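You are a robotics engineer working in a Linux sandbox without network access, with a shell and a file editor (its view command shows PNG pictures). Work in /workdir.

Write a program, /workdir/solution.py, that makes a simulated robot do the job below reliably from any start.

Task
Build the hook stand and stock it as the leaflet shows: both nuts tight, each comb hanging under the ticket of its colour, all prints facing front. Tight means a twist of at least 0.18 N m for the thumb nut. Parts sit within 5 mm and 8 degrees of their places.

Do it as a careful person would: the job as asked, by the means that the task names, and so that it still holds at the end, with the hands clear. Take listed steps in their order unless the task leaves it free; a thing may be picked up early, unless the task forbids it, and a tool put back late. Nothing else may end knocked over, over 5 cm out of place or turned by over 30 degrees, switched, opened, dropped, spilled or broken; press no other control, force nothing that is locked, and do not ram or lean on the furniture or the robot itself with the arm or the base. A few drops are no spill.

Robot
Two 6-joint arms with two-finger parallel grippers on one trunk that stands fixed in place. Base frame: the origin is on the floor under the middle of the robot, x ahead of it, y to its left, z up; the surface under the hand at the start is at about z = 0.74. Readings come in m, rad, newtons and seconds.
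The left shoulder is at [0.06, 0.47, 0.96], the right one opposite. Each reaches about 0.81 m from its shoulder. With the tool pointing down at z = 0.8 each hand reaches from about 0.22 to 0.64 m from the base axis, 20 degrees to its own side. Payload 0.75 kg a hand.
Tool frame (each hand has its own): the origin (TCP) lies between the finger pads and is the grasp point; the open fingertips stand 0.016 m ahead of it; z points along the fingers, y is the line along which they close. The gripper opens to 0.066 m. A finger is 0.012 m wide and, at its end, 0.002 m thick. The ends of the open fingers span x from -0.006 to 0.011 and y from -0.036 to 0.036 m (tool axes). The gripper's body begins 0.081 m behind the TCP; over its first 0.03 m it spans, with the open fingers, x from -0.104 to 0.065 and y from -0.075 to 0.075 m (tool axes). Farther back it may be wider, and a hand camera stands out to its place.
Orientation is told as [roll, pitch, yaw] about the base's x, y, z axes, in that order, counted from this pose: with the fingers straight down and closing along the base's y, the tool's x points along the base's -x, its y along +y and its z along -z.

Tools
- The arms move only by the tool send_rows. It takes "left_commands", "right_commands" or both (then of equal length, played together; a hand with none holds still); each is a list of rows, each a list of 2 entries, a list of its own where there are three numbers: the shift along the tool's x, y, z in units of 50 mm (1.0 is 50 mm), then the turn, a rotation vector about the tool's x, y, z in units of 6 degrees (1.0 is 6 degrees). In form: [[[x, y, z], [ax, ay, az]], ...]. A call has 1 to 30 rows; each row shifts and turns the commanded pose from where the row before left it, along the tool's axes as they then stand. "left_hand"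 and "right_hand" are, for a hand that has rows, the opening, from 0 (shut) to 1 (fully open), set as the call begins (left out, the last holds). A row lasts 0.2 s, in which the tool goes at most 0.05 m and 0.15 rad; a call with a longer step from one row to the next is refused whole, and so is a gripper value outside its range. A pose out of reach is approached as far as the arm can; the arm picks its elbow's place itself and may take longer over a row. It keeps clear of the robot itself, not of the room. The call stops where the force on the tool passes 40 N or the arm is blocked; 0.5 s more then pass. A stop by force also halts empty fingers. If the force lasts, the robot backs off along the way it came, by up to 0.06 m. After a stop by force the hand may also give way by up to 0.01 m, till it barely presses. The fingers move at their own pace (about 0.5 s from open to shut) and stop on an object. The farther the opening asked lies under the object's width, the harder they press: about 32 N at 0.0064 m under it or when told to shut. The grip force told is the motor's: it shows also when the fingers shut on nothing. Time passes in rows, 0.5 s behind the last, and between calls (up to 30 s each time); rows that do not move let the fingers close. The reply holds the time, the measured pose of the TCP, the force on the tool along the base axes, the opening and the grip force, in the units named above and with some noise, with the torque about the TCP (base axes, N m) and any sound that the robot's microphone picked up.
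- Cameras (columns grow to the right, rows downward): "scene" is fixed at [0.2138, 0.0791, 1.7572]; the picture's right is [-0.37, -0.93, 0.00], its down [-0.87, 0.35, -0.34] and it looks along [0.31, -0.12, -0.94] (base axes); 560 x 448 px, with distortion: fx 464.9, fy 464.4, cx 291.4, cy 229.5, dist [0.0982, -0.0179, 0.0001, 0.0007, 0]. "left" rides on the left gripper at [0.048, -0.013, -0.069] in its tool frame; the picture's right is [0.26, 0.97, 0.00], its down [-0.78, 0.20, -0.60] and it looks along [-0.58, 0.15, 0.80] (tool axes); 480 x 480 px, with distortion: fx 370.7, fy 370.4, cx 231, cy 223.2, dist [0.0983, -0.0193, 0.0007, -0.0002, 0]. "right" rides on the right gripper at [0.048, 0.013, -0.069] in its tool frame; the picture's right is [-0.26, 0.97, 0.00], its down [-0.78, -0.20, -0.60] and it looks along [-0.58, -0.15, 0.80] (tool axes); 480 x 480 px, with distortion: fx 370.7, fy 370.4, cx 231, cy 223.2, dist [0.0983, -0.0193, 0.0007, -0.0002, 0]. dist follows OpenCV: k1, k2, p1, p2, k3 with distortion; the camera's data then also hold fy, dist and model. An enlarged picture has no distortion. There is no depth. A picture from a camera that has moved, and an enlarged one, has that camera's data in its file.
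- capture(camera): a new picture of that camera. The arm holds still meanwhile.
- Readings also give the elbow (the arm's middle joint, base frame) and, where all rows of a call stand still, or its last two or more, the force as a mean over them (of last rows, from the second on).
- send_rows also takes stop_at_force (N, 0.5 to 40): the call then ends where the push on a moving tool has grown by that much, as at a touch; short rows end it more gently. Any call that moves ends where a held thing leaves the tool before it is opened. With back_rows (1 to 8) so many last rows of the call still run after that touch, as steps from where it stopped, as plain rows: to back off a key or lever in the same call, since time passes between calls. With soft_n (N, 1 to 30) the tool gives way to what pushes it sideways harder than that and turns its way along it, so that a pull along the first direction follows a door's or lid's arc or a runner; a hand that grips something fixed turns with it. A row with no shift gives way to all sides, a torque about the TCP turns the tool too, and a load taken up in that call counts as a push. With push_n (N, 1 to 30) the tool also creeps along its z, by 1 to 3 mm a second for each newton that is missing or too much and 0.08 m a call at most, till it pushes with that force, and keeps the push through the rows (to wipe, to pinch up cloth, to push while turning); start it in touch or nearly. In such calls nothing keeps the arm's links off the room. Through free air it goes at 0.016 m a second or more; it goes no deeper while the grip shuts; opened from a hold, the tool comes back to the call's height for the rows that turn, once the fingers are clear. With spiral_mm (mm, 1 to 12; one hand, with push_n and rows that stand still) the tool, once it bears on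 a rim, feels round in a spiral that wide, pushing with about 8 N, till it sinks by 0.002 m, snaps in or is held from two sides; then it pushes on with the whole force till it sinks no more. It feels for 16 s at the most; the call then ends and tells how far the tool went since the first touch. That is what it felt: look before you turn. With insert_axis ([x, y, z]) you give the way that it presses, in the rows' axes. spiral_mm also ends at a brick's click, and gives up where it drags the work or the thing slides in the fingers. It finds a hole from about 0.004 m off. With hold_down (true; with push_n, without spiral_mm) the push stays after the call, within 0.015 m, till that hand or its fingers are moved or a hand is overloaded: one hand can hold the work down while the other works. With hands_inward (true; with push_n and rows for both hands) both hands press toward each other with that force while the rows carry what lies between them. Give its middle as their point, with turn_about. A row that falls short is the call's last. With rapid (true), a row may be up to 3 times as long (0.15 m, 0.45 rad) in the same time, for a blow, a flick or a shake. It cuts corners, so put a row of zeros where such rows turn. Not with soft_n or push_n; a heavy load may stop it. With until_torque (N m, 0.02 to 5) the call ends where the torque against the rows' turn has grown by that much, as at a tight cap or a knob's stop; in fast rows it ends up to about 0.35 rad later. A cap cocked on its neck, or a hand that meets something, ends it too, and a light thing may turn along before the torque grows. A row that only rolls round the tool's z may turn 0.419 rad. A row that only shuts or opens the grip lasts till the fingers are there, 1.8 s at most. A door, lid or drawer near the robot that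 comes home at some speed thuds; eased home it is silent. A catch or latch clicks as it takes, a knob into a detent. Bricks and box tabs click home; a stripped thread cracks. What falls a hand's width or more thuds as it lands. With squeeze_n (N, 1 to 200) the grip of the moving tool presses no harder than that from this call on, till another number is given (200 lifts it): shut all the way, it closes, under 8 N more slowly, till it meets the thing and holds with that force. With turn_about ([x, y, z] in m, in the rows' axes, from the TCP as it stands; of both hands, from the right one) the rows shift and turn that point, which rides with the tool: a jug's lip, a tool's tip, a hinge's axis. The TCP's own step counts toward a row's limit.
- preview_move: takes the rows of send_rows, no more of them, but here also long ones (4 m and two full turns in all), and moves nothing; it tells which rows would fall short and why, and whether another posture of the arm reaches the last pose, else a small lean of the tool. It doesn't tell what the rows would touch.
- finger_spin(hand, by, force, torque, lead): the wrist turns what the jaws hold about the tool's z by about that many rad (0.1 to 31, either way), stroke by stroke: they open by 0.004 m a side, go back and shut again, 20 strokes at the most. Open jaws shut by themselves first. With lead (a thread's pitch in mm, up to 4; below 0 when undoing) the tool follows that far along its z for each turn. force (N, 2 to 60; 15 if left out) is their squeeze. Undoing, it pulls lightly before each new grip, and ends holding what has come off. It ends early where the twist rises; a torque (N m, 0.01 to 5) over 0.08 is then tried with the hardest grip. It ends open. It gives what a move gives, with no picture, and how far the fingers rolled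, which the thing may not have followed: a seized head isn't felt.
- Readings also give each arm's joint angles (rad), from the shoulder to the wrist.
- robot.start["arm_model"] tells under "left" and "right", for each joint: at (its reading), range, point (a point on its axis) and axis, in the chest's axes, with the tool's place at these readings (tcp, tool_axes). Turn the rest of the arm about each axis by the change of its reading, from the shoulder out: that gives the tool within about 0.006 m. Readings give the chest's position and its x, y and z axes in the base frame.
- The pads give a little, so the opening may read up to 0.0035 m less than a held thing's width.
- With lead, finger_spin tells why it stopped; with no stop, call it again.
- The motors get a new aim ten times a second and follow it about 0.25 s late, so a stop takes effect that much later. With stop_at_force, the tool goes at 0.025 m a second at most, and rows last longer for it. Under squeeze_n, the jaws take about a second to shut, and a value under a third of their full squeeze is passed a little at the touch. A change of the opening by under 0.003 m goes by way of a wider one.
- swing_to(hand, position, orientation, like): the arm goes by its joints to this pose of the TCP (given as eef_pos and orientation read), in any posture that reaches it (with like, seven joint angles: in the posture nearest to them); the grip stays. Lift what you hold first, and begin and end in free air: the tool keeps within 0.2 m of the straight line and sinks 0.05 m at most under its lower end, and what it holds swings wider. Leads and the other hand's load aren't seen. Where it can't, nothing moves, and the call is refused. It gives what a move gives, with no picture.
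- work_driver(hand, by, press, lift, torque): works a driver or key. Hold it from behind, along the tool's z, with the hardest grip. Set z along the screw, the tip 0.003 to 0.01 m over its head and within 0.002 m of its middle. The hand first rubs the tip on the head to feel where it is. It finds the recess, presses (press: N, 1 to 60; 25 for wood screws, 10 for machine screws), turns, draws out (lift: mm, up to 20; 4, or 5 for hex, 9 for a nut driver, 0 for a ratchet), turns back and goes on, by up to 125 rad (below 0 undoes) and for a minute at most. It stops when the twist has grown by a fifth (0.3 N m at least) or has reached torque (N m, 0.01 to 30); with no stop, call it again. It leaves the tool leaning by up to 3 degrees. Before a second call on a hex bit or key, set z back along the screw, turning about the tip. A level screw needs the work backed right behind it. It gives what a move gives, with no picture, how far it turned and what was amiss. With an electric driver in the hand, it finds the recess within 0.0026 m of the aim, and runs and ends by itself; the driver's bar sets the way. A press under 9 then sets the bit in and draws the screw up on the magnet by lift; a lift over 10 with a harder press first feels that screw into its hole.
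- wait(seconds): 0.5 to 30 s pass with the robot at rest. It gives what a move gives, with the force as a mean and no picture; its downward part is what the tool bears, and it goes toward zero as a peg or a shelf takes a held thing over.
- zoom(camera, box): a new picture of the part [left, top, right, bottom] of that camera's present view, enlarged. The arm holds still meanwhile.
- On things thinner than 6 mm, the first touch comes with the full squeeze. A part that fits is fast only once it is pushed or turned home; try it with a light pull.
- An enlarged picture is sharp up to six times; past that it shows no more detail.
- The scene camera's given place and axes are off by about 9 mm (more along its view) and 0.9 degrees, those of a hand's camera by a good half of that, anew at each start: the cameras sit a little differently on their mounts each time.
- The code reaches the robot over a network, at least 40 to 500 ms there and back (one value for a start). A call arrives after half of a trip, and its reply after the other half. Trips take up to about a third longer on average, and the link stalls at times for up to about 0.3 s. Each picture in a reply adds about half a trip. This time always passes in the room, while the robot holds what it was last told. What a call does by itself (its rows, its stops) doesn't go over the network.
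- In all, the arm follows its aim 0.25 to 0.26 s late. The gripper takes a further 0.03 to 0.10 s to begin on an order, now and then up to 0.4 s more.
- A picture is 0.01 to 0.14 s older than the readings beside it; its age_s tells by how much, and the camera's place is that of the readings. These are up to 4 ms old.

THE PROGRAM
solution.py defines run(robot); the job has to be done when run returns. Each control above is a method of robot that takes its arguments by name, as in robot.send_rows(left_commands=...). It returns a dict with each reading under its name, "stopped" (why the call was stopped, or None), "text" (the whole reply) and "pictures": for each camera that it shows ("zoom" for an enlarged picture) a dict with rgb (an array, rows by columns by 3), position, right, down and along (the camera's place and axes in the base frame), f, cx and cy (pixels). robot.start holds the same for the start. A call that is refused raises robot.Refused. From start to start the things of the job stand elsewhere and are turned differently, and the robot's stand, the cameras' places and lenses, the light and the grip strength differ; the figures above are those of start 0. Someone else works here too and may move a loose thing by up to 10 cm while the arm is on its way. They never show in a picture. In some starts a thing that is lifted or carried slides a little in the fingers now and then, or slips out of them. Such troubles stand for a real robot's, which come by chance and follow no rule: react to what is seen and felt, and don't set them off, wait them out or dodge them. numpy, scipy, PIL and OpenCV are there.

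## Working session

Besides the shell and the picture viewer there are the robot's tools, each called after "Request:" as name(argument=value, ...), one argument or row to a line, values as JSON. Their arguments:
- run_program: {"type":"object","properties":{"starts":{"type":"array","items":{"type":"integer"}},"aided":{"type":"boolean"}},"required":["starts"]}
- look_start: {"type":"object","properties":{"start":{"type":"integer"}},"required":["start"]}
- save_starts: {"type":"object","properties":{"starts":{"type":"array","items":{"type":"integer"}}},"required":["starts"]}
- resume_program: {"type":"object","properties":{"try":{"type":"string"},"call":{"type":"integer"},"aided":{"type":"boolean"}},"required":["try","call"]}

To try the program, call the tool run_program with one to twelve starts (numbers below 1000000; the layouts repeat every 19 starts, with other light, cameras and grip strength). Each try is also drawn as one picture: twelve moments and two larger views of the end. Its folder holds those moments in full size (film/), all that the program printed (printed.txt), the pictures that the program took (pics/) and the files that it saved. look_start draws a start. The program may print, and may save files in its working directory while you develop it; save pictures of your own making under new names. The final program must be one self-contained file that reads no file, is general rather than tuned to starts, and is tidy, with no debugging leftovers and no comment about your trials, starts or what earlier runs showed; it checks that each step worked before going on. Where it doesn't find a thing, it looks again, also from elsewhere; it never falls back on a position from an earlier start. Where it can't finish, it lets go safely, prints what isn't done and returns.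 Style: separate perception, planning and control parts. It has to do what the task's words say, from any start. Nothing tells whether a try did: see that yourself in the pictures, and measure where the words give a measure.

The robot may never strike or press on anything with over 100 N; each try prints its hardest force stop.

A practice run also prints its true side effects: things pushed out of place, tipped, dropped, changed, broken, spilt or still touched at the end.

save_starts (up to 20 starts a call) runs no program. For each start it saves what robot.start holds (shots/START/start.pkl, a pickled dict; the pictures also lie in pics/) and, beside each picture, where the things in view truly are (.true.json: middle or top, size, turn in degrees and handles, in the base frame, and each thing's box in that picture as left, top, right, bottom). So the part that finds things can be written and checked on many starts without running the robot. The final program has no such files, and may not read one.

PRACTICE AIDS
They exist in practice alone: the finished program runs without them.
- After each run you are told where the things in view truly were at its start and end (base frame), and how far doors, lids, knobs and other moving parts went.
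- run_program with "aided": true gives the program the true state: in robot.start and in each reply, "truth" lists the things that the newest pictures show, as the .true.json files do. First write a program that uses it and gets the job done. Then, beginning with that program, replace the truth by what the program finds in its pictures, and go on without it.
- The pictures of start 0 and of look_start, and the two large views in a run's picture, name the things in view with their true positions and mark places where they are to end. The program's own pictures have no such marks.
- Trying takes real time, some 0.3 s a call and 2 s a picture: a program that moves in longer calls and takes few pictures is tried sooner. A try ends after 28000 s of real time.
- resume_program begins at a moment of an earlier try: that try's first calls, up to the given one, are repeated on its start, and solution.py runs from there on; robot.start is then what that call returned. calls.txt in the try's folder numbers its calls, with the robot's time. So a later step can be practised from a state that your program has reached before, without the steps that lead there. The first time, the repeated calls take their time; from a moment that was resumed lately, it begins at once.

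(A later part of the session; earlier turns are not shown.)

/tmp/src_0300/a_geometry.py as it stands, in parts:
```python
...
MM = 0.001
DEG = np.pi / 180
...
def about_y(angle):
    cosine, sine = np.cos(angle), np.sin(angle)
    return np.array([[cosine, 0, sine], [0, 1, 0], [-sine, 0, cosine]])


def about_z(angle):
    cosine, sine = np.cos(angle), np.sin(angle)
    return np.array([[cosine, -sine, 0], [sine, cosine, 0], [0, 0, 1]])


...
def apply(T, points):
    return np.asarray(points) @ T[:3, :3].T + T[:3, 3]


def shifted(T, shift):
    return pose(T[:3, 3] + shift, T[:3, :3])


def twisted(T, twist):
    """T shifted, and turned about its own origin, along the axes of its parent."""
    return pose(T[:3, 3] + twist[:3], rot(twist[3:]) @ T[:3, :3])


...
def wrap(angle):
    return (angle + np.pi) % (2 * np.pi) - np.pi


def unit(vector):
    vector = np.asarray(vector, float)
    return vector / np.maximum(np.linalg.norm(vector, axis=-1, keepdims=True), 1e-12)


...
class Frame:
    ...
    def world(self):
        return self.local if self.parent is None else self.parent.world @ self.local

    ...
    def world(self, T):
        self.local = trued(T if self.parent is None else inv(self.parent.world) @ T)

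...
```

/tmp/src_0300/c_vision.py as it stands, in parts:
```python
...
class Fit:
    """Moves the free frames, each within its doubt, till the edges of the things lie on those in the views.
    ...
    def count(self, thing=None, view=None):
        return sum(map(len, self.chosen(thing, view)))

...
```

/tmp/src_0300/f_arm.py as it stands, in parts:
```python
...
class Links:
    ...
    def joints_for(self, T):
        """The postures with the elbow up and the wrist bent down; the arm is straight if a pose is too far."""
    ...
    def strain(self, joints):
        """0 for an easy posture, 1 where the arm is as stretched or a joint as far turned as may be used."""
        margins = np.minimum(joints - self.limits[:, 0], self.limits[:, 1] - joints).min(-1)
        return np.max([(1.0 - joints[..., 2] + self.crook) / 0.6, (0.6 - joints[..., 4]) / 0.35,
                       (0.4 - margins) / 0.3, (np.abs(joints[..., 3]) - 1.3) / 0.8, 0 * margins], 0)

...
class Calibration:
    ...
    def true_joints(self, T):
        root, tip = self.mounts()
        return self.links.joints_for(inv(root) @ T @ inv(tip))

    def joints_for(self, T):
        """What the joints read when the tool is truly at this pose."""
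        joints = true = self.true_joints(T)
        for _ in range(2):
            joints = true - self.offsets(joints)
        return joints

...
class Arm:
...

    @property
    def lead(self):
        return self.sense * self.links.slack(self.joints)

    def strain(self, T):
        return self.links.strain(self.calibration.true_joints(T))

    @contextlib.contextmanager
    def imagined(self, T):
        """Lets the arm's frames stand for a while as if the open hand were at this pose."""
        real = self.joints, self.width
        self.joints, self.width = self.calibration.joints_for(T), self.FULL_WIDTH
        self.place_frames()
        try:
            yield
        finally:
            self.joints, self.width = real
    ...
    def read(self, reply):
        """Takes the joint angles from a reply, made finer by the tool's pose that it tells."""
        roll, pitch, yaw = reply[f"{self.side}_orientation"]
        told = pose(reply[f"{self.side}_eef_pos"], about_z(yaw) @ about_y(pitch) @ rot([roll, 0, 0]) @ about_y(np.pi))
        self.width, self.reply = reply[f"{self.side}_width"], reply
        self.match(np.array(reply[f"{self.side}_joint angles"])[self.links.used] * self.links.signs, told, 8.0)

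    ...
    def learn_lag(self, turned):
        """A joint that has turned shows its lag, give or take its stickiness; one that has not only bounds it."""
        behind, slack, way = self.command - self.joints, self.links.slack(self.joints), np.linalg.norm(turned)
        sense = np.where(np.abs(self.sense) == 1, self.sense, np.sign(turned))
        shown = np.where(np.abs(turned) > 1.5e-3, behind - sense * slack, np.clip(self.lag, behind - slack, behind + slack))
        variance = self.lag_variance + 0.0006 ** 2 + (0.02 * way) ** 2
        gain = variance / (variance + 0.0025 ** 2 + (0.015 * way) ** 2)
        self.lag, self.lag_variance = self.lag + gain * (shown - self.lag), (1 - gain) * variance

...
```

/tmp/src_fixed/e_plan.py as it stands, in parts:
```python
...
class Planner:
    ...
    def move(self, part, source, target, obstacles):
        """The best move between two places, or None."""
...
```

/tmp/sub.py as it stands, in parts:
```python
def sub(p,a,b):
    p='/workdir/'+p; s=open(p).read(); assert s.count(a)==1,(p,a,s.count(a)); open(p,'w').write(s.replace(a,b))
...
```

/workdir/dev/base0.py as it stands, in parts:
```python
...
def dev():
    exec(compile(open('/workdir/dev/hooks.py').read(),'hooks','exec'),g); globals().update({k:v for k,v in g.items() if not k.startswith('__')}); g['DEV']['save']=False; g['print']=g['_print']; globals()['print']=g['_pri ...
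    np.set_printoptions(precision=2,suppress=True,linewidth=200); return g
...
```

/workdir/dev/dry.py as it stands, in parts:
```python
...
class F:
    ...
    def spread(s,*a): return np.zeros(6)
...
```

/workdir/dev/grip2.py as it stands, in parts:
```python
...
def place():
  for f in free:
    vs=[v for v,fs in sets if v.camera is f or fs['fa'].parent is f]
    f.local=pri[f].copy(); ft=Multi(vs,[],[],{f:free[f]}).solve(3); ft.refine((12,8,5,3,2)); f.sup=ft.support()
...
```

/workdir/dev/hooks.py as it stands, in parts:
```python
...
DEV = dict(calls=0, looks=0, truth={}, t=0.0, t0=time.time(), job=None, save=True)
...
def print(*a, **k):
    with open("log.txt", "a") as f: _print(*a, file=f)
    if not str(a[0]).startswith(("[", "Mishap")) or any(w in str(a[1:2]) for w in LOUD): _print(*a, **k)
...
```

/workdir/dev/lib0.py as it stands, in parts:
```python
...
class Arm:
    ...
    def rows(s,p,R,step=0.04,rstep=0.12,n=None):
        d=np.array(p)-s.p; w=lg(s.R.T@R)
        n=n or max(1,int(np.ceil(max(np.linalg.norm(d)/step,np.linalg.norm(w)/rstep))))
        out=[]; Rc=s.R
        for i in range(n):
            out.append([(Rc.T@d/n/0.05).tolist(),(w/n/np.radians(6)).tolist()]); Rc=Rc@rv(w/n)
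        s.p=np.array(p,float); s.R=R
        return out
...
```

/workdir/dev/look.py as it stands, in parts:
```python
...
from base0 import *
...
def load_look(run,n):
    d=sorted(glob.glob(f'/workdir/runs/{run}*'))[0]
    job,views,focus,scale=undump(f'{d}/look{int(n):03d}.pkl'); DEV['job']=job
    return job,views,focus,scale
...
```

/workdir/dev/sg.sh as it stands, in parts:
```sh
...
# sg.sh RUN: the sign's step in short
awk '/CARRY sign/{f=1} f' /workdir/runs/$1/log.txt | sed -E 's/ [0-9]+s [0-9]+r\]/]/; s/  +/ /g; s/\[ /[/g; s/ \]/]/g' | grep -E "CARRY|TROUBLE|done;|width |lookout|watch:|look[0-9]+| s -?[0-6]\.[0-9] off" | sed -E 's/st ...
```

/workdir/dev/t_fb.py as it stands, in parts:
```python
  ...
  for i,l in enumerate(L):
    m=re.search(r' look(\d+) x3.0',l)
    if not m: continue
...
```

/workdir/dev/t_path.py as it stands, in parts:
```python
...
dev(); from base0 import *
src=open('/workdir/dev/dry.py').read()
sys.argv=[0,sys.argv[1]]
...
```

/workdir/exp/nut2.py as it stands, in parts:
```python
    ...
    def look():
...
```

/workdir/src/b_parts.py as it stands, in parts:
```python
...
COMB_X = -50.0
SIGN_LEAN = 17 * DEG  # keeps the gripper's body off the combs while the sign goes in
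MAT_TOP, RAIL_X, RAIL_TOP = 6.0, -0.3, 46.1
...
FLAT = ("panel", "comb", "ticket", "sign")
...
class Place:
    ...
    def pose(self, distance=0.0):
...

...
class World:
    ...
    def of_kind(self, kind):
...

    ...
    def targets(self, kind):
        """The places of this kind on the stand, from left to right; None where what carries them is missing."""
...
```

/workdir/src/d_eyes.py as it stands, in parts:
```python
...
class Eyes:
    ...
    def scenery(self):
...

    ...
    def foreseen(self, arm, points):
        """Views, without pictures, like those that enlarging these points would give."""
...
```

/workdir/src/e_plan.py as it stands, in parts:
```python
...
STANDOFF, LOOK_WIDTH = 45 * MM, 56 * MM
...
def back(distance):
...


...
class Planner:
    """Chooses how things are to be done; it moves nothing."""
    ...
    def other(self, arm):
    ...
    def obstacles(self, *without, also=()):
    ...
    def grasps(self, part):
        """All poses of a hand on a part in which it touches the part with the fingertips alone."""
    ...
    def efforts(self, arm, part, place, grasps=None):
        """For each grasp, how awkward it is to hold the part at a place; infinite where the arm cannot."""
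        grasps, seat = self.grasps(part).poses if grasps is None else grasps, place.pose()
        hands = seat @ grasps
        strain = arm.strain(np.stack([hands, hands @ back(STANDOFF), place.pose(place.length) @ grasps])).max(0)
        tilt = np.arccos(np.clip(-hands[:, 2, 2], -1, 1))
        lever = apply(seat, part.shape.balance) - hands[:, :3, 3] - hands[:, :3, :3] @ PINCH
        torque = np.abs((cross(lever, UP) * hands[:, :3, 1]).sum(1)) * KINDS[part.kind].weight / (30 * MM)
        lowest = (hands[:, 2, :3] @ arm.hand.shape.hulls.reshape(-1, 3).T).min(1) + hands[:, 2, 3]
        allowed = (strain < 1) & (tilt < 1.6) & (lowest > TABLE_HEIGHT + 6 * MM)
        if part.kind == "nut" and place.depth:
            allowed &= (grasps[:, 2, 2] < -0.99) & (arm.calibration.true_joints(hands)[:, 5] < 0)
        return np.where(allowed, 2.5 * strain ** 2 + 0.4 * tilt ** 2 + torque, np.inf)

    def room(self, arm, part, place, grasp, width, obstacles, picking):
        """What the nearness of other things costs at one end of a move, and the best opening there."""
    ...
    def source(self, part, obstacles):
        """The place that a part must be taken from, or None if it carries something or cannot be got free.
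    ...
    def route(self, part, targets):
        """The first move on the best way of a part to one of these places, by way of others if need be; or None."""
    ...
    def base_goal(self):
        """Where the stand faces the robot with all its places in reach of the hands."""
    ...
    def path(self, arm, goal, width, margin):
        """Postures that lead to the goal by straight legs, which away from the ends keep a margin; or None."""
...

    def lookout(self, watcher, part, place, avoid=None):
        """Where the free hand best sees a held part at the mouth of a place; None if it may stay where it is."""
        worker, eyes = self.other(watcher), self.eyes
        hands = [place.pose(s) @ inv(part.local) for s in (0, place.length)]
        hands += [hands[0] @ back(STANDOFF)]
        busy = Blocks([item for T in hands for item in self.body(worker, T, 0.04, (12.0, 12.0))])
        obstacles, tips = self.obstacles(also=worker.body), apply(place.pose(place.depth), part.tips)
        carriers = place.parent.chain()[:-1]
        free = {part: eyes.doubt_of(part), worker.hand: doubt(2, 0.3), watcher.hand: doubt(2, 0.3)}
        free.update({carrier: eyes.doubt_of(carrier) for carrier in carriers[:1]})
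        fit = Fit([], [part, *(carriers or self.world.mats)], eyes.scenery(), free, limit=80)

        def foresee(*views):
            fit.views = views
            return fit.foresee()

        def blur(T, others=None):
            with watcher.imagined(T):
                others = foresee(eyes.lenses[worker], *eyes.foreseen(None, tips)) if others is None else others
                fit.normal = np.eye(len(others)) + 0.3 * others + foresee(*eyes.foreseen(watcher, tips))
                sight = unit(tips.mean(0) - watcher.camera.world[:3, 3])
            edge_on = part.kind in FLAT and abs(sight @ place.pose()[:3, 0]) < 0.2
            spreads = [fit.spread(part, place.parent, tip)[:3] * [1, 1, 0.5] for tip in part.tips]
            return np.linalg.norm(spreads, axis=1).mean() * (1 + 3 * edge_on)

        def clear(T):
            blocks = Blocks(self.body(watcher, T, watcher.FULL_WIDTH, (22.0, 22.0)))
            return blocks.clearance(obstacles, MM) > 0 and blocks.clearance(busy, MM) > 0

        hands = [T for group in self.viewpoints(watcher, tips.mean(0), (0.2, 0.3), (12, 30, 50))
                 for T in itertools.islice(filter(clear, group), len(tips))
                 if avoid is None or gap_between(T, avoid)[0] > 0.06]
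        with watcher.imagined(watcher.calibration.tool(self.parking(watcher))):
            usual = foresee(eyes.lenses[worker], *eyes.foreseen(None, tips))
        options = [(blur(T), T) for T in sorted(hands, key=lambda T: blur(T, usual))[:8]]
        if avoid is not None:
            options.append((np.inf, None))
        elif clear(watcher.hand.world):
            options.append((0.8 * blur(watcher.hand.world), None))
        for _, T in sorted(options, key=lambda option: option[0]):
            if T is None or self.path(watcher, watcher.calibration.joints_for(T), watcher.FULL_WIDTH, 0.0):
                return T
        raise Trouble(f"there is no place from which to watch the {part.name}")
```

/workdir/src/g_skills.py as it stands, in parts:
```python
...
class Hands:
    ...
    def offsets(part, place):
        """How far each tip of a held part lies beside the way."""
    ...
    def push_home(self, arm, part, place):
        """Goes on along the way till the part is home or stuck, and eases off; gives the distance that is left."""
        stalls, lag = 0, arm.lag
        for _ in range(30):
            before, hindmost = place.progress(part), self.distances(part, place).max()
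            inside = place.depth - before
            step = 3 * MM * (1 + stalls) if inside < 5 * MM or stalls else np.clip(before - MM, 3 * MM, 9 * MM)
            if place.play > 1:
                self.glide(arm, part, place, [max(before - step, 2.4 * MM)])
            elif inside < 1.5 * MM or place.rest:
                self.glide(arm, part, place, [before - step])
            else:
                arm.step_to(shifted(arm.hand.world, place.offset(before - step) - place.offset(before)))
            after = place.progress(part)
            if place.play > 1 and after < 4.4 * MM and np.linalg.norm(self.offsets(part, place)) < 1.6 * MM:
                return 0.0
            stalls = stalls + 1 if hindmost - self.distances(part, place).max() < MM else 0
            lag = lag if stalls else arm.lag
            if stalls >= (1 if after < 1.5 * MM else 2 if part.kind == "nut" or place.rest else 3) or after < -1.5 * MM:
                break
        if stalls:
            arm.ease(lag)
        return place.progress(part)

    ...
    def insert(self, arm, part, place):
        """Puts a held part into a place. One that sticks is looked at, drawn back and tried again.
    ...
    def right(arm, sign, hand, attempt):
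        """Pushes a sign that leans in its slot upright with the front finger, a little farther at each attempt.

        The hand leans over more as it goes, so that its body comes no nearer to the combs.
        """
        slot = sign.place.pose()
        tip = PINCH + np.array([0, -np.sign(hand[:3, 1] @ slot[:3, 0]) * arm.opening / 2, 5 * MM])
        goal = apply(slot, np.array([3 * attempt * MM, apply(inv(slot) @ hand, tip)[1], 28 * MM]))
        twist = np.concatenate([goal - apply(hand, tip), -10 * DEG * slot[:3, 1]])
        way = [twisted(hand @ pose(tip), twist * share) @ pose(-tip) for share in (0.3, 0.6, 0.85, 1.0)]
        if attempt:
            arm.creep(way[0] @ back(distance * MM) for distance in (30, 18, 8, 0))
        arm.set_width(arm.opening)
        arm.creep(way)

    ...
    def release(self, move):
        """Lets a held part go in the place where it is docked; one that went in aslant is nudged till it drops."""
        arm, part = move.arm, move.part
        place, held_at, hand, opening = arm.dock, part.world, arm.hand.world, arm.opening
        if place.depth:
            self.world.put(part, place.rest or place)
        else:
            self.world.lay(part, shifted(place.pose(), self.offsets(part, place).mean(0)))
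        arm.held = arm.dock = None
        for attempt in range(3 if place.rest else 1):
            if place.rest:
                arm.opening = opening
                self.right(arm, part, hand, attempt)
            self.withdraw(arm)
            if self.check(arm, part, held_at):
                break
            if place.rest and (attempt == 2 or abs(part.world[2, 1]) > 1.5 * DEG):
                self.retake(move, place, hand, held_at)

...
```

```bash
cd /workdir; cat > /tmp/s2.py <<'E'
import sys; sys.path.insert(0,'/workdir/dev')
from look import *
job,views,focus,scale=load_look('051_start213',172); DEV['save']=False
pl=job.planner; part=focus[0]; place=job.move.place
import inspect
src=open('/workdir/src/e_plan.py').read()
i=src.index('    def lookout'); s=src[i:]
s=s.replace("        for _, T in sorted(options","        print(len(hands), [(round(b*1e3,2), None if T is None else (np.round((T[:3,3]-tips.mean(0))*1e3), bool(self.path(watcher, watcher.calibration.joints_for(T), watcher.FULL_WIDTH, 0.0)))) for b,T in options])\n        for _, T in sorted(options")
import textwrap
g=dev() if False else Planner.lookout.__globals__
exec(textwrap.dedent(s),g)
w=job.arms[1]
print('watcher', np.round((w.hand.world[:3,3]-apply(place.pose(place.depth), part.tips).mean(0))*1e3))
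print(g['lookout'](pl,w,part,place))
E
python3 /tmp/s2.py 2>&1 | tail; rm -f pics/a.png; python3 dev/look.py 051_start213 173 >/dev/null 2>&1
```

```text
watcher [ 178. -156.  203.]
[0 0s 3r]   path right 2 0.0 0.3s
[0 0s 3r]   path right 2 0.0 0.2s
2 [(np.float64(5.07), (array([ -30., -179.,  101.]), True)), (np.float64(5.82), (array([ -34., -201.,   40.]), True)), (np.float64(2.52), None)]
None
```

View /workdir/pics/a.png

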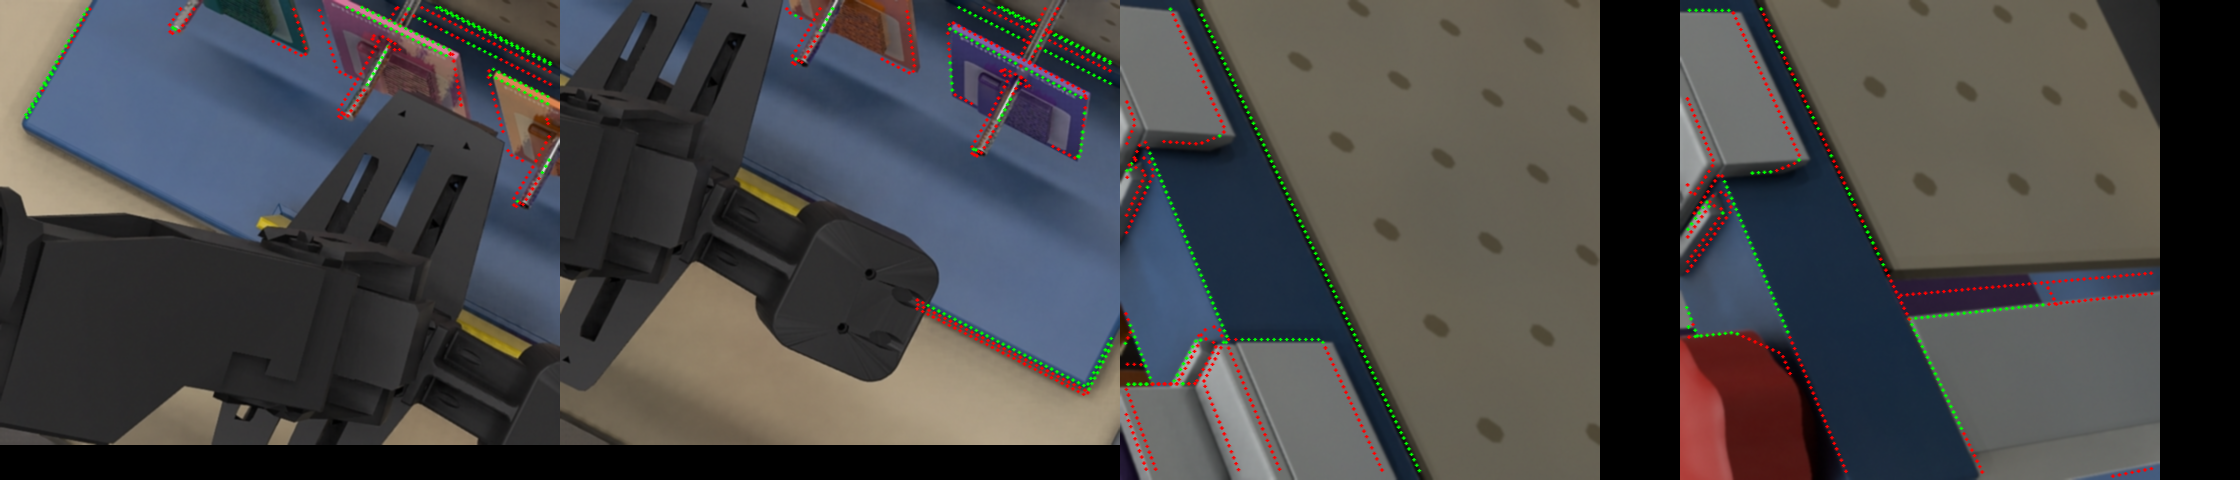

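```bash
cd /workdir; grep -n "def foresee" -A14 src/c_vision.py; grep -n "def count" -A8 src/c_vision.py; cat > /tmp/s2.py <<'E'
import sys; sys.path.insert(0,'/workdir/dev')
from look import *
import textwrap,time
for run,n in (('051_start213',172),('051_start228',181)):
  job,views,focus,scale=load_look(run,n); DEV['save']=False
  pl=job.planner; part=focus[0]; place=job.move.place
  for ds,hs in (('(0.2, 0.3)','(12, 30, 50)'),('(0.16, 0.25, 0.36)','(20, 40, 60)'),('(0.42,)','(12, 20, 30, 40, 50, 60)')):
    src=open('/workdir/src/e_plan.py').read()
    s=src[src.index('    def lookout'):]
    s=s.replace('(0.2, 0.3), (12, 30, 50)',ds+', '+hs)
    s=s.replace("        for _, T in sorted(options","        print(len(hands), [(float(round(b*1e3,2)), None if T is None else np.round((T[:3,3]-tips.mean(0))*1e3).tolist()) for b,T in options]); return\n        for _, T in sorted(options")
    g=Planner.lookout.__globals__
    exec(textwrap.dedent(s),g)
    t=time.time(); g['lookout'](pl,job.arms[1],part,place); print(round(time.time()-t,1))
E
python3 /tmp/s2.py 2>&1 | tail -20
```

```text
350:    def foresee(self):
351-        """What these views would tell if their edges showed as they should."""
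352-        self.sample()
353-        information = np.zeros_like(self.normal)
354-        for edges in self.edges:
355-            jacobian = self.jacobian(edges)
356-            information += (jacobian.T * np.minimum(edges.strength, 0.6) / (edges.variance + 1)) @ jacobian
357-        return information
358-
359-    def spread(self, thing, other, point):
360-        """Standard deviations of the place of a point of one thing against another (base axes)."""
361-        effect = np.zeros((6, len(self.doubts)))
362-        for i, (frame, pivot) in enumerate(zip(self.frames, self.pivots)):
363-            T = frame.world @ pivot
364-            block = np.kron(np.eye(2), T[:3, :3])
347:    def count(self, thing=None, view=None):
348-        return sum(map(len, self.chosen(thing, view)))
349-
350-    def foresee(self):
351-        """What these views would tell if their edges showed as they should."""
352-        self.sample()
353-        information = np.zeros_like(self.normal)
354-        for edges in self.edges:
355-            jacobian = self.jacobian(edges)
2 [(5.07, [-30.0, -179.0, 101.0]), (5.82, [-34.0, -201.0, 40.0]), (2.52, None)]
1.3
26 [(0.58, [123.0, -44.0, 233.0]), (0.59, [124.0, -43.0, 233.0]), (0.63, [102.0, -83.0, 233.0]), (0.63, [101.0, -84.0, 233.0]), (0.63, [21.0, -133.0, 231.0]), (0.64, [66.0, -113.0, 233.0]), (0.64, [65.0, -114.0, 233.0]), (0.65, [20.0, -132.0, 232.0]), (2.52, None)]
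5.9
75 [(0.55, [80.0, -140.0, 285.0]), (0.55, [81.0, -139.0, 285.0]), (0.56, [125.0, -102.0, 285.0]), (0.56, [124.0, -103.0, 285.0]), (0.6, [105.0, -180.0, 253.0]), (0.61, [106.0, -180.0, 252.0]), (0.64, [26.0, -160.0, 285.0]), (0.64, [27.0, -159.0, 285.0]), (2.52, None)]
12.2
11 [(0.8, [-100.0, -167.0, 112.0]), (0.81, [-100.0, -168.0, 111.0]), (0.88, [31.0, -191.0, 113.0]), (1.06, [37.0, -217.0, 44.0]), (4.22, [-74.0, -123.0, 173.0]), (4.94, [-28.0, -141.0, 172.0]), (4.97, [-26.0, -140.0, 173.0]), (5.03, [-36.0, -192.0, 111.0]), (0.63, None)]
4.1
33 [(0.59, [-217.0, 2.0, 184.0]), (0.61, [-169.0, -139.0, 182.0]), (0.62, [-168.0, -141.0, 181.0]), (0.63, [136.0, -49.0, 245.0]), (0.63, [136.0, -47.0, 245.0]), (0.69, [-206.0, -76.0, 181.0]), (0.7, [-205.0, -77.0, 182.0]), (0.7, [23.0, -138.0, 247.0]), (0.63, None)]
6.7
77 [(0.52, [111.0, -189.0, 265.0]), (0.52, [112.0, -193.0, 262.0]), (0.52, [-281.0, -104.0, 170.0]), (0.53, [-281.0, -102.0, 170.0]), (0.55, [87.0, -151.0, 297.0]), (0.56, [-229.0, -193.0, 170.0]), (0.57, [88.0, -150.0, 297.0]), (0.58, [-279.0, 104.0, 173.0]), (0.63, None)]
10.6
```

```bash
cd /workdir; ls runs/051_start228 | grep -v '^look' | head -20 | tr '\n' ' '; cat > /tmp/s3.py <<'E'
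import sys; sys.path.insert(0,'/workdir/dev')
from look import *
np.set_printoptions(precision=3)
for n in (112,113,114,115):
    job,views,focus,scale=load_look('051_start228',n); DEV['save']=False
    a=job.arms[1]
    print(n,'joints',a.joints,'\n cmd-j',(a.command-a.joints)*1e3,'\n lag',a.lag*1e3,'sense',a.sense,'lead',a.lead*1e3, 'var',np.sqrt(a.lag_variance)*1e3, 'hand',a.hand.world[:3,3], 'off',a.calibration.offsets(a.joints)*1e3)
    if n in (112,114):
        part=focus[0]; T=part.world@job.move.grasp@back(STANDOFF); print('  standoff',T[:3,3], a.calibration.joints_for(T))
E
python3 /tmp/s3.py 2>&1 | tail -30
```

```text
calls.txt film film.png log.txt pics printed.txt solution.py state0009.pkl state0018.pkl state0027.pkl state0034.pkl state0061.pkl state0069.pkl state0097.pkl state0106.pkl state0138.pkl state0146.pkl state0199.pkl state0233.pkl state0278.pkl 112 joints [ 0.273  0.574  1.398 -0.21   0.702  0.375] 
 cmd-j [  6.149  -0.668  31.156 -37.875 -13.4    36.334] 
 lag [  5.225 -11.768  12.77  -20.851  -5.987  23.681] sense [-1.  1.  1. -1. -1. -1.] lead [-2.6  20.96  8.   -3.   -4.3  -3.3 ] var 25.684917293134575 hand [ 0.631 -0.339  0.891] off [  0.866  -1.283  -0.064  -6.161 -43.271  30.914]
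  standoff [ 0.628 -0.339  0.896] [ 0.281  0.552  1.422 -0.245  0.693  0.415]
113 joints [ 0.287  0.581  1.477 -0.24   0.692  0.418] 
 cmd-j [  5.748 -34.952  24.58  -26.184  -3.013  28.852] 
 lag [  3.275  -0.119  15.517 -28.263  -5.888  27.79 ] sense [ 1.    -1.     1.     1.     1.    -0.062] lead [  2.6   -20.666   8.      3.      4.3    -0.206] var 2.475399221171825 hand [ 0.608 -0.34   0.86 ] off [  0.999  -2.652   0.446  -8.432 -41.403  32.494]
114 joints [ 0.285  0.56   1.436 -0.239  0.673 -2.733] 
 cmd-j [  2.324  -1.008  16.313 -21.791 -11.304  19.798] 
 lag [  0.494 -11.311  10.465 -12.615  -2.525  14.902] sense [ 1.  1. -1. -1. -1. -1.] lead [ 2.6   20.777 -8.    -3.    -4.3   -3.3  ] var 38.05316943301808 hand [ 0.625 -0.336  0.888] off [  0.598  -1.352  -0.105  -6.182 -43.149  30.911]
  standoff [ 0.622 -0.339  0.893] [ 0.285  0.538  1.46  -0.258  0.666 -2.71 ]
115 joints [ 0.275  0.64   1.374 -0.245  0.658 -2.728] 
 cmd-j [ -1.233  -1.336  14.669 -22.132  -9.6    24.14 ] 
 lag [  2.579 -17.116  15.521 -25.581  -4.138  28.471] sense [-1.    1.   -1.   -0.25 -1.   -0.5 ] lead [-2.6   21.236 -8.    -0.75  -4.3   -1.65 ] var 1.6300316060440827 hand [ 0.639 -0.338  0.866] off [  1.772  -4.484   5.685 -14.99  -43.143  39.806]
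```

```bash
cd /workdir; python3 - <<'E'
import sys; sys.path.insert(0,'dev')
from sub import *
sub('src/f_arm.py','''        """A joint that has turned shows its lag, give or take its stickiness; one that has not only bounds it."""
        behind, slack, way = self.command - self.joints, self.links.slack(self.joints), np.linalg.norm(turned)
        sense = np.where(np.abs(self.sense) == 1, self.sense, np.sign(turned))
        shown = np.where(np.abs(turned) > 1.5e-3, behind - sense * slack, np.clip(self.lag, behind - slack, behind + slack))
''','''        """A joint that has turned shows its lag, give or take its stickiness; one that has only crept bounds it."""
        behind, slack, way = self.command - self.joints, self.links.slack(self.joints), np.linalg.norm(turned)
        driven = np.abs(self.sense) == 1
        sense, crept = np.where(driven, self.sense, np.sign(turned)), np.abs(turned) < np.where(driven, 1.5e-3, 5e-3)
        shown = np.where(crept, np.clip(self.lag, behind - slack, behind + slack), behind - sense * slack)
''')
sub('src/b_parts.py','''SIGN_LEAN = 17 * DEG  # keeps the gripper's body off the combs while the sign goes in''',
'''SIGN_LEAN, NUDGE_LEAN = 17 * DEG, 10 * DEG  # keep the gripper's body off the combs while the sign goes in''')
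sub('src/g_skills.py','''-10 * DEG * slot[:3, 1]])''','''-NUDGE_LEAN * slot[:3, 1]])''')
sub('src/e_plan.py','''        if part.kind == "nut" and place.depth:
            allowed &= (grasps''','''        if place.rest:
            allowed &= arm.strain(seat @ pose(rotation=about_y(-NUDGE_LEAN)) @ grasps) < 1.2
        if part.kind == "nut" and place.depth:
            allowed &= (grasps''')
sub('src/e_plan.py','''        def blur(T, others=None):
            with watcher.imagined(T):
                others = foresee(eyes.lenses[worker], *eyes.foreseen(None, tips)) if others is None else others
                fit.normal = np.eye(len(others)) + 0.3 * others + foresee(*eyes.foreseen(watcher, tips))
                sight = unit(tips.mean(0) - watcher.camera.world[:3, 3])
            edge_on = part.kind in FLAT and abs(sight @ place.pose()[:3, 0]) < 0.2
            spreads = [fit.spread(part, place.parent, tip)[:3] * [1, 1, 0.5] for tip in part.tips]
            return np.linalg.norm(spreads, axis=1).mean() * (1 + 3 * edge_on)
''','''        def blur(T, others=None):
            with watcher.imagined(T):
                others = foresee(*own, *eyes.foreseen(None, tips)) if others is None else others
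                fit.normal = np.eye(len(others)) + 0.3 * others + foresee(*eyes.foreseen(watcher, tips))
                sight = unit(tips.mean(0) - watcher.camera.world[:3, 3])
            poor = not fit.count(part) or (part.kind in FLAT and abs(sight @ place.pose()[:3, 0]) < 0.2)
            spreads = [fit.spread(part, place.parent, tip)[:3] * [1, 1, 0.5] for tip in part.tips]
            return np.linalg.norm(spreads, axis=1).mean() * (1 + 3 * poor)
''')
sub('src/e_plan.py','''        fit = Fit([], [part, *(carriers or self.world.mats)], eyes.scenery(), free, limit=80)
''','''        fit = Fit([], [part, *(carriers or self.world.mats)], eyes.scenery(), free, limit=80)
        own, distances = ([], (0.2, 0.3, 0.38)) if place.rest else ([eyes.lenses[worker]], (0.2, 0.3))
''')
sub('src/e_plan.py','''tips.mean(0), (0.2, 0.3), (12, 30, 50))''','''tips.mean(0), distances, (12, 30, 50))''')
sub('src/e_plan.py','''usual = foresee(eyes.lenses[worker], *eyes.foreseen(None, tips))''','''usual = foresee(*own, *eyes.foreseen(None, tips))''')
sub('src/g_skills.py','''            if stalls >= (1 if after < 1.5 * MM else 2 if part.kind == "nut" or place.rest else 3) or after < -1.5 * MM:
                break
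''','''            gently = part.kind == "nut" or place.rest or after < place.enough
            if stalls >= (1 if after < 1.5 * MM else 2 if gently else 3) or after < -1.5 * MM:
                break
''')
E
./batch.sh 58 - none 12 30 2>&1 | tail -3
cat > /tmp/s2.py <<'E'
import sys; sys.path.insert(0,'/workdir/dev')
from look import *
import textwrap,time,re
def sign_look(run):
    d=sorted(glob.glob(f'/workdir/runs/{run}*'))[0]; L=open(d+'/log.txt').read()
    i=L.index('CARRY sign'); j=L.index('watch:',i); return int(re.findall(r' look(\d+) ',L[i:j])[-1]), int(re.findall(r' look(\d+) ',L[:i])[-1])
src=open('/workdir/src/e_plan.py').read()
s=src[src.index('    def lookout'):]
s=s.replace("        for _, T in sorted(options","        print(len(hands), [(float(round(b*1e3,2)), None if T is None else np.round((T[:3,3]-tips.mean(0))*1e3).astype(int).tolist()) for b,T in sorted(options,key=lambda o:o[0])[:4]])\n        for _, T in sorted(options")
g=Planner.lookout.__globals__
exec(textwrap.dedent(s),g)
for run in ('051_start213','051_start228','051_start218','051_start220'):
    n,m=sign_look(run)
    job,views,focus,scale=load_look(run,n); DEV['save']=False
    pl=job.planner; part=focus[0]; place=job.move.place
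    t=time.time(); g['lookout'](pl,pl.other(job.move.arm),part,place); print(round(time.time()-t,1))
    job,views,focus,scale=load_look(run,m); DEV['save']=False
    w=job.world; sign=w.of_kind('sign')[0]
    mv=job.planner.route(sign,w.targets('sign')); H=sign.world@mv.grasp; P=mv.place.pose()@mv.grasp
    print(run,'cost',round(mv.cost,2),mv.arm.side,H[:3,2]*10,P[:3,2]*10,P[:3,0]*10,mv.grasp[:3,3]*1e3,mv.arm.strain(H).round(2),mv.arm.strain(P).round(2))
E
python3 /tmp/s2.py 2>&1 | grep -v '^\[' | tail -20
```

```text
38 [(0.82, [-183, 2, 222]), (1.06, [-250, -1, 141]), (1.11, [-234, 87, 142]), (1.16, [-250, -2, 142])]
9.4
051_start213 cost 0.75 left [  0.   0. -10.] [ 3.   -0.1  -9.54] [ 0.21 10.   -0.04] [ 0.   0.8 41. ] 0.17 0.0
48 [(0.8, [-194, -1, 235]), (1.09, None), (1.13, [-248, -92, 150]), (1.14, [-249, -91, 150])]
8.6
Traceback (most recent call last):
  File "/tmp/s2.py", line 19, in <module>
    mv=job.planner.route(sign,w.targets('sign')); H=sign.world@mv.grasp; P=mv.place.pose()@mv.grasp
                                                               ^^^^^^^^
AttributeError: 'NoneType' object has no attribute 'grasp'
```

View /workdir/runs/051_start228/film.png

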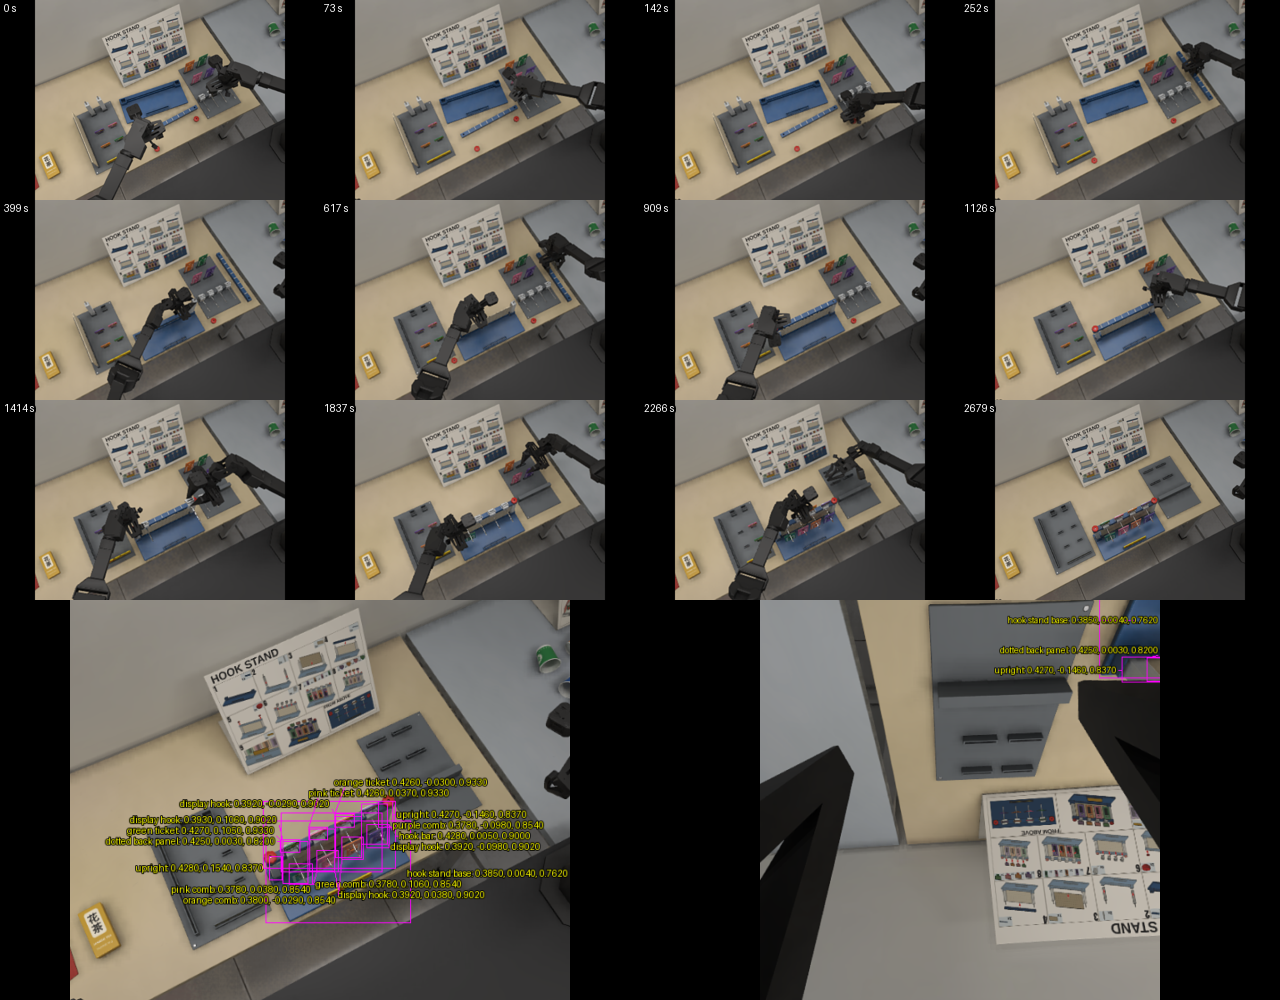

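```bash
cd /workdir; cat > /tmp/s4.py <<'E'
import sys; sys.path.insert(0,'/workdir/dev')
from look import *
import re
np.set_printoptions(precision=2)
def sign_look(run):
    d=sorted(glob.glob(f'/workdir/runs/{run}*'))[0]; L=open(d+'/log.txt').read()
    i=L.index('CARRY sign'); j=L.index('watch:',i); return int(re.findall(r' look(\d+) ',L[i:j])[-1]), int(re.findall(r' look(\d+) ',L[:i])[-1])
for run in sys.argv[1:]:
    n,m=sign_look(run)
    job,views,focus,scale=load_look(run,m); DEV['save']=False
    w=job.world; sign=w.of_kind('sign')[0]; pl=job.planner; place=w.targets('sign')[0]
    G=pl.grasps(sign); obs=pl.obstacles(sign); src=pl.source(sign,obs)
    rest=place.rest; place.rest=None
    print(run, 'base', w.base.world[:3,3], 'sign', sign.world[:3,3])
    for arm in job.arms:
        e=pl.efforts(arm,sign,place); e0=pl.efforts(arm,sign,src); rows=[]
        for k in np.argsort(e+e0+G.costs)[:150]:
            if not np.isfinite(e[k]+e0[k]): break
            r1=pl.room(arm,sign,place,G.poses[k],G.widths[k],obs,False)[0]; r0=pl.room(arm,sign,src,G.poses[k],G.widths[k],obs,True)[0]
            P=place.pose()@G.poses[k]; P2=place.pose()@pose(rotation=about_y(-NUDGE_LEAN))@G.poses[k]
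            rows.append((e[k]+e0[k]+G.costs[k]+r0+r1, e0[k],e[k],r0,r1,G.poses[k][1,3]*1e3,P[:3,2],P[:3,0],arm.calibration.true_joints(P),arm.calibration.true_joints(P2),arm.strain(P2)))
        print(arm.side,len(rows))
        for r in rows[:3]+sorted(rows,key=lambda r:r[0])[:3]: print(*[np.round(x,2) for x in r])
E
python3 /tmp/s4.py 051_start228 2>&1 | grep -v '^\[' | tail -20
```

```text
051_start228 base [ 0.39 -0.    0.74] sign [0.39 0.27 0.75]
left 112
inf 0.03 0.06 inf inf -7.2 [ 0.3  -0.   -0.95] [ 0.  1. -0.] [-1.19  0.77  1.31  0.35  0.96  0.22] [-1.26  0.76  1.4   0.59  0.9  -0.02] 0.0
inf 0.03 0.06 inf 0.81 0.8 [ 0.3  -0.   -0.95] [ 0.  1. -0.] [-1.18  0.75  1.36  0.35  0.94  0.21] [-1.26  0.74  1.44  0.6   0.88 -0.03] 0.0
inf 0.04 0.07 0.48 inf -5.24 [ 0.29 -0.18 -0.94] [ 0.06  0.98 -0.17] [-1.16  0.68  1.51  0.32  0.68  0.24] [-1.23  0.67  1.59  0.67  0.63 -0.09] 0.0
3.09 0.03 2.07 0.0 0.93 -0.8 [ 0.3  -0.   -0.95] [-0. -1.  0.] [-1.19  0.76  1.34  0.35  0.95 -2.92] [-1.26  0.75  1.43  0.59  0.9   3.12] 1.54
3.61 0.15 1.76 0.0 1.37 -14.94 [ 0.29 -0.18 -0.94] [-0.06 -0.98  0.17] [-1.17  0.71  1.45  0.31  0.72 -2.89] [-1.24  0.7   1.53  0.64  0.67  3.08] 1.41
3.68 0.09 2.3 0.0 1.09 13.24 [ 0.3   0.17 -0.94] [ 0.05 -0.99 -0.16] [-1.2   0.83  1.22  0.38  1.18 -2.93] [-1.27  0.81  1.31  0.57  1.12 -3.14] 1.61
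right 0
```

```bash
cd /workdir; python3 - <<'E'
import sys; sys.path.insert(0,'dev')
from sub import *
sub('src/e_plan.py','''        if place.rest:
            allowed &= arm.strain(seat @ pose(rotation=about_y(-NUDGE_LEAN)) @ grasps) < 1.2
''','')
sub('src/b_parts.py','''SIGN_LEAN, NUDGE_LEAN = 17 * DEG, 10 * DEG  # keep the gripper's body off the combs while the sign goes in''',
'''SIGN_LEAN = 17 * DEG  # keeps the gripper's body off the combs while the sign goes in''')
sub('src/g_skills.py','''-NUDGE_LEAN * slot[:3, 1]])''','''-10 * DEG * slot[:3, 1]])''')
sub('src/g_skills.py','''        way = [twisted(hand @ pose(tip), twist * share) @ pose(-tip) for share in (0.3, 0.6, 0.85, 1.0)]
''','''        way = [arm.off_stop(twisted(hand @ pose(tip), twist * share) @ pose(-tip)) for share in (0.3, 0.6, 0.85, 1.0)]
''')
sub('src/f_arm.py','''    @contextlib.contextmanager
''','''    def off_stop(self, T):
        """A nearby pose, rolled back as far as keeps the last joint off its stop."""
        angle, limit = self.joints[5] + wrap(self.calibration.joints_for(T)[5] - self.joints[5]), self.links.limits[5, 1] - 0.1
        return T @ pose(rotation=about_z(np.clip(angle, -limit, limit) - angle))

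    @contextlib.contextmanager
''')
E
./batch.sh 58 - none 12 30 2>&1 | tail -3
cat > /tmp/s5.py <<'E'
import sys; sys.path.insert(0,'/workdir/dev')
from look import *
import re,time
np.set_printoptions(precision=2)
rng=np.random.default_rng(0)
job,views,focus,scale=load_look('051_start228',183); DEV['save']=False
arm=job.arms[0]; hand=arm.hand.world; slot=job.world.targets('sign')[0].rest.pose()
T=twisted(hand,np.r_[0.017,0,0,-10*DEG*slot[:3,1]]); print(arm.joints[5],arm.calibration.joints_for(T)[5],arm.calibration.joints_for(arm.off_stop(T))[5],arm.strain(arm.off_stop(T)))
job,views,focus,scale=load_look('051_start228',178); DEV['save']=False
w=job.world; pl=job.planner; sign=w.of_kind('sign')[0]; T0=w.table.local
print(sign.place.depth, T0[:3,3])
for ox,oy in ((0,0),(0,-.1),(0,.05),(0,-.05),(-.05,0),(-.05,-.1),(-.1,-.1),(-.05,.1),(-.05,.05),(-.1,.05),(-.1,0)):
    out=[]
    for i in range(8):
        w.table.local=shifted(T0,np.array([ox,oy,0])+np.r_[rng.normal(0,0.008,2),0])
        w.base.world=twisted(pl.base_goal(),np.r_[rng.uniform(-8,8,2)*MM,0,0,0,rng.uniform(-2,2)*DEG])
        mv=pl.route(sign,w.targets('sign')); out.append(None if mv is None else round(float(mv.cost),1))
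    print(ox,oy,out,flush=True)
E
time python3 /tmp/s5.py 2>&1 | grep -v '^\[' | tail -20
```

```text
-2.9574028503156886 -3.1434843559170687 -2.9549569166358225 0.8644162558309003
0.009800000000000001 [ 0.48 -0.    0.74]
0 0 [2.8, 2.2, 2.0, 2.8, 2.0, 1.9, 3.5, 1.6]
0 -0.1 [2.5, 3.6, 4.5, 2.8, 3.3, 2.2, 2.6, 2.3]
0 0.05 [1.0, 1.0, 1.0, 1.0, 1.0, 1.0, 1.0, 1.0]
0 -0.05 [1.3, 3.0, 1.8, 2.6, 2.1, 2.8, 2.7, 2.7]
-0.05 0 [1.0, 1.0, 1.0, 1.0, 1.0, 1.0, 1.0, 1.0]
-0.05 -0.1 [2.9, 2.1, 2.0, 1.6, 2.7, 2.8, 1.9, 3.4]
-0.1 -0.1 [3.5, 3.2, 2.4, 2.3, 2.9, 2.3, 2.5, 2.0]
-0.05 0.1 [1.0, 1.0, 1.0, 1.0, 1.0, 1.0, 1.0, 1.0]
-0.05 0.05 [1.0, 1.0, 1.0, 1.0, 1.0, 1.0, 1.0, 1.0]
-0.1 0.05 [1.0, 1.0, 1.0, 1.0, 1.0, 1.0, 1.1, 1.0]
-0.1 0 [1.0, 1.0, 1.0, 1.0, 1.0, 1.0, 1.0, 1.0]
real	0m52.828s
user	0m52.517s
sys	0m0.173s
```

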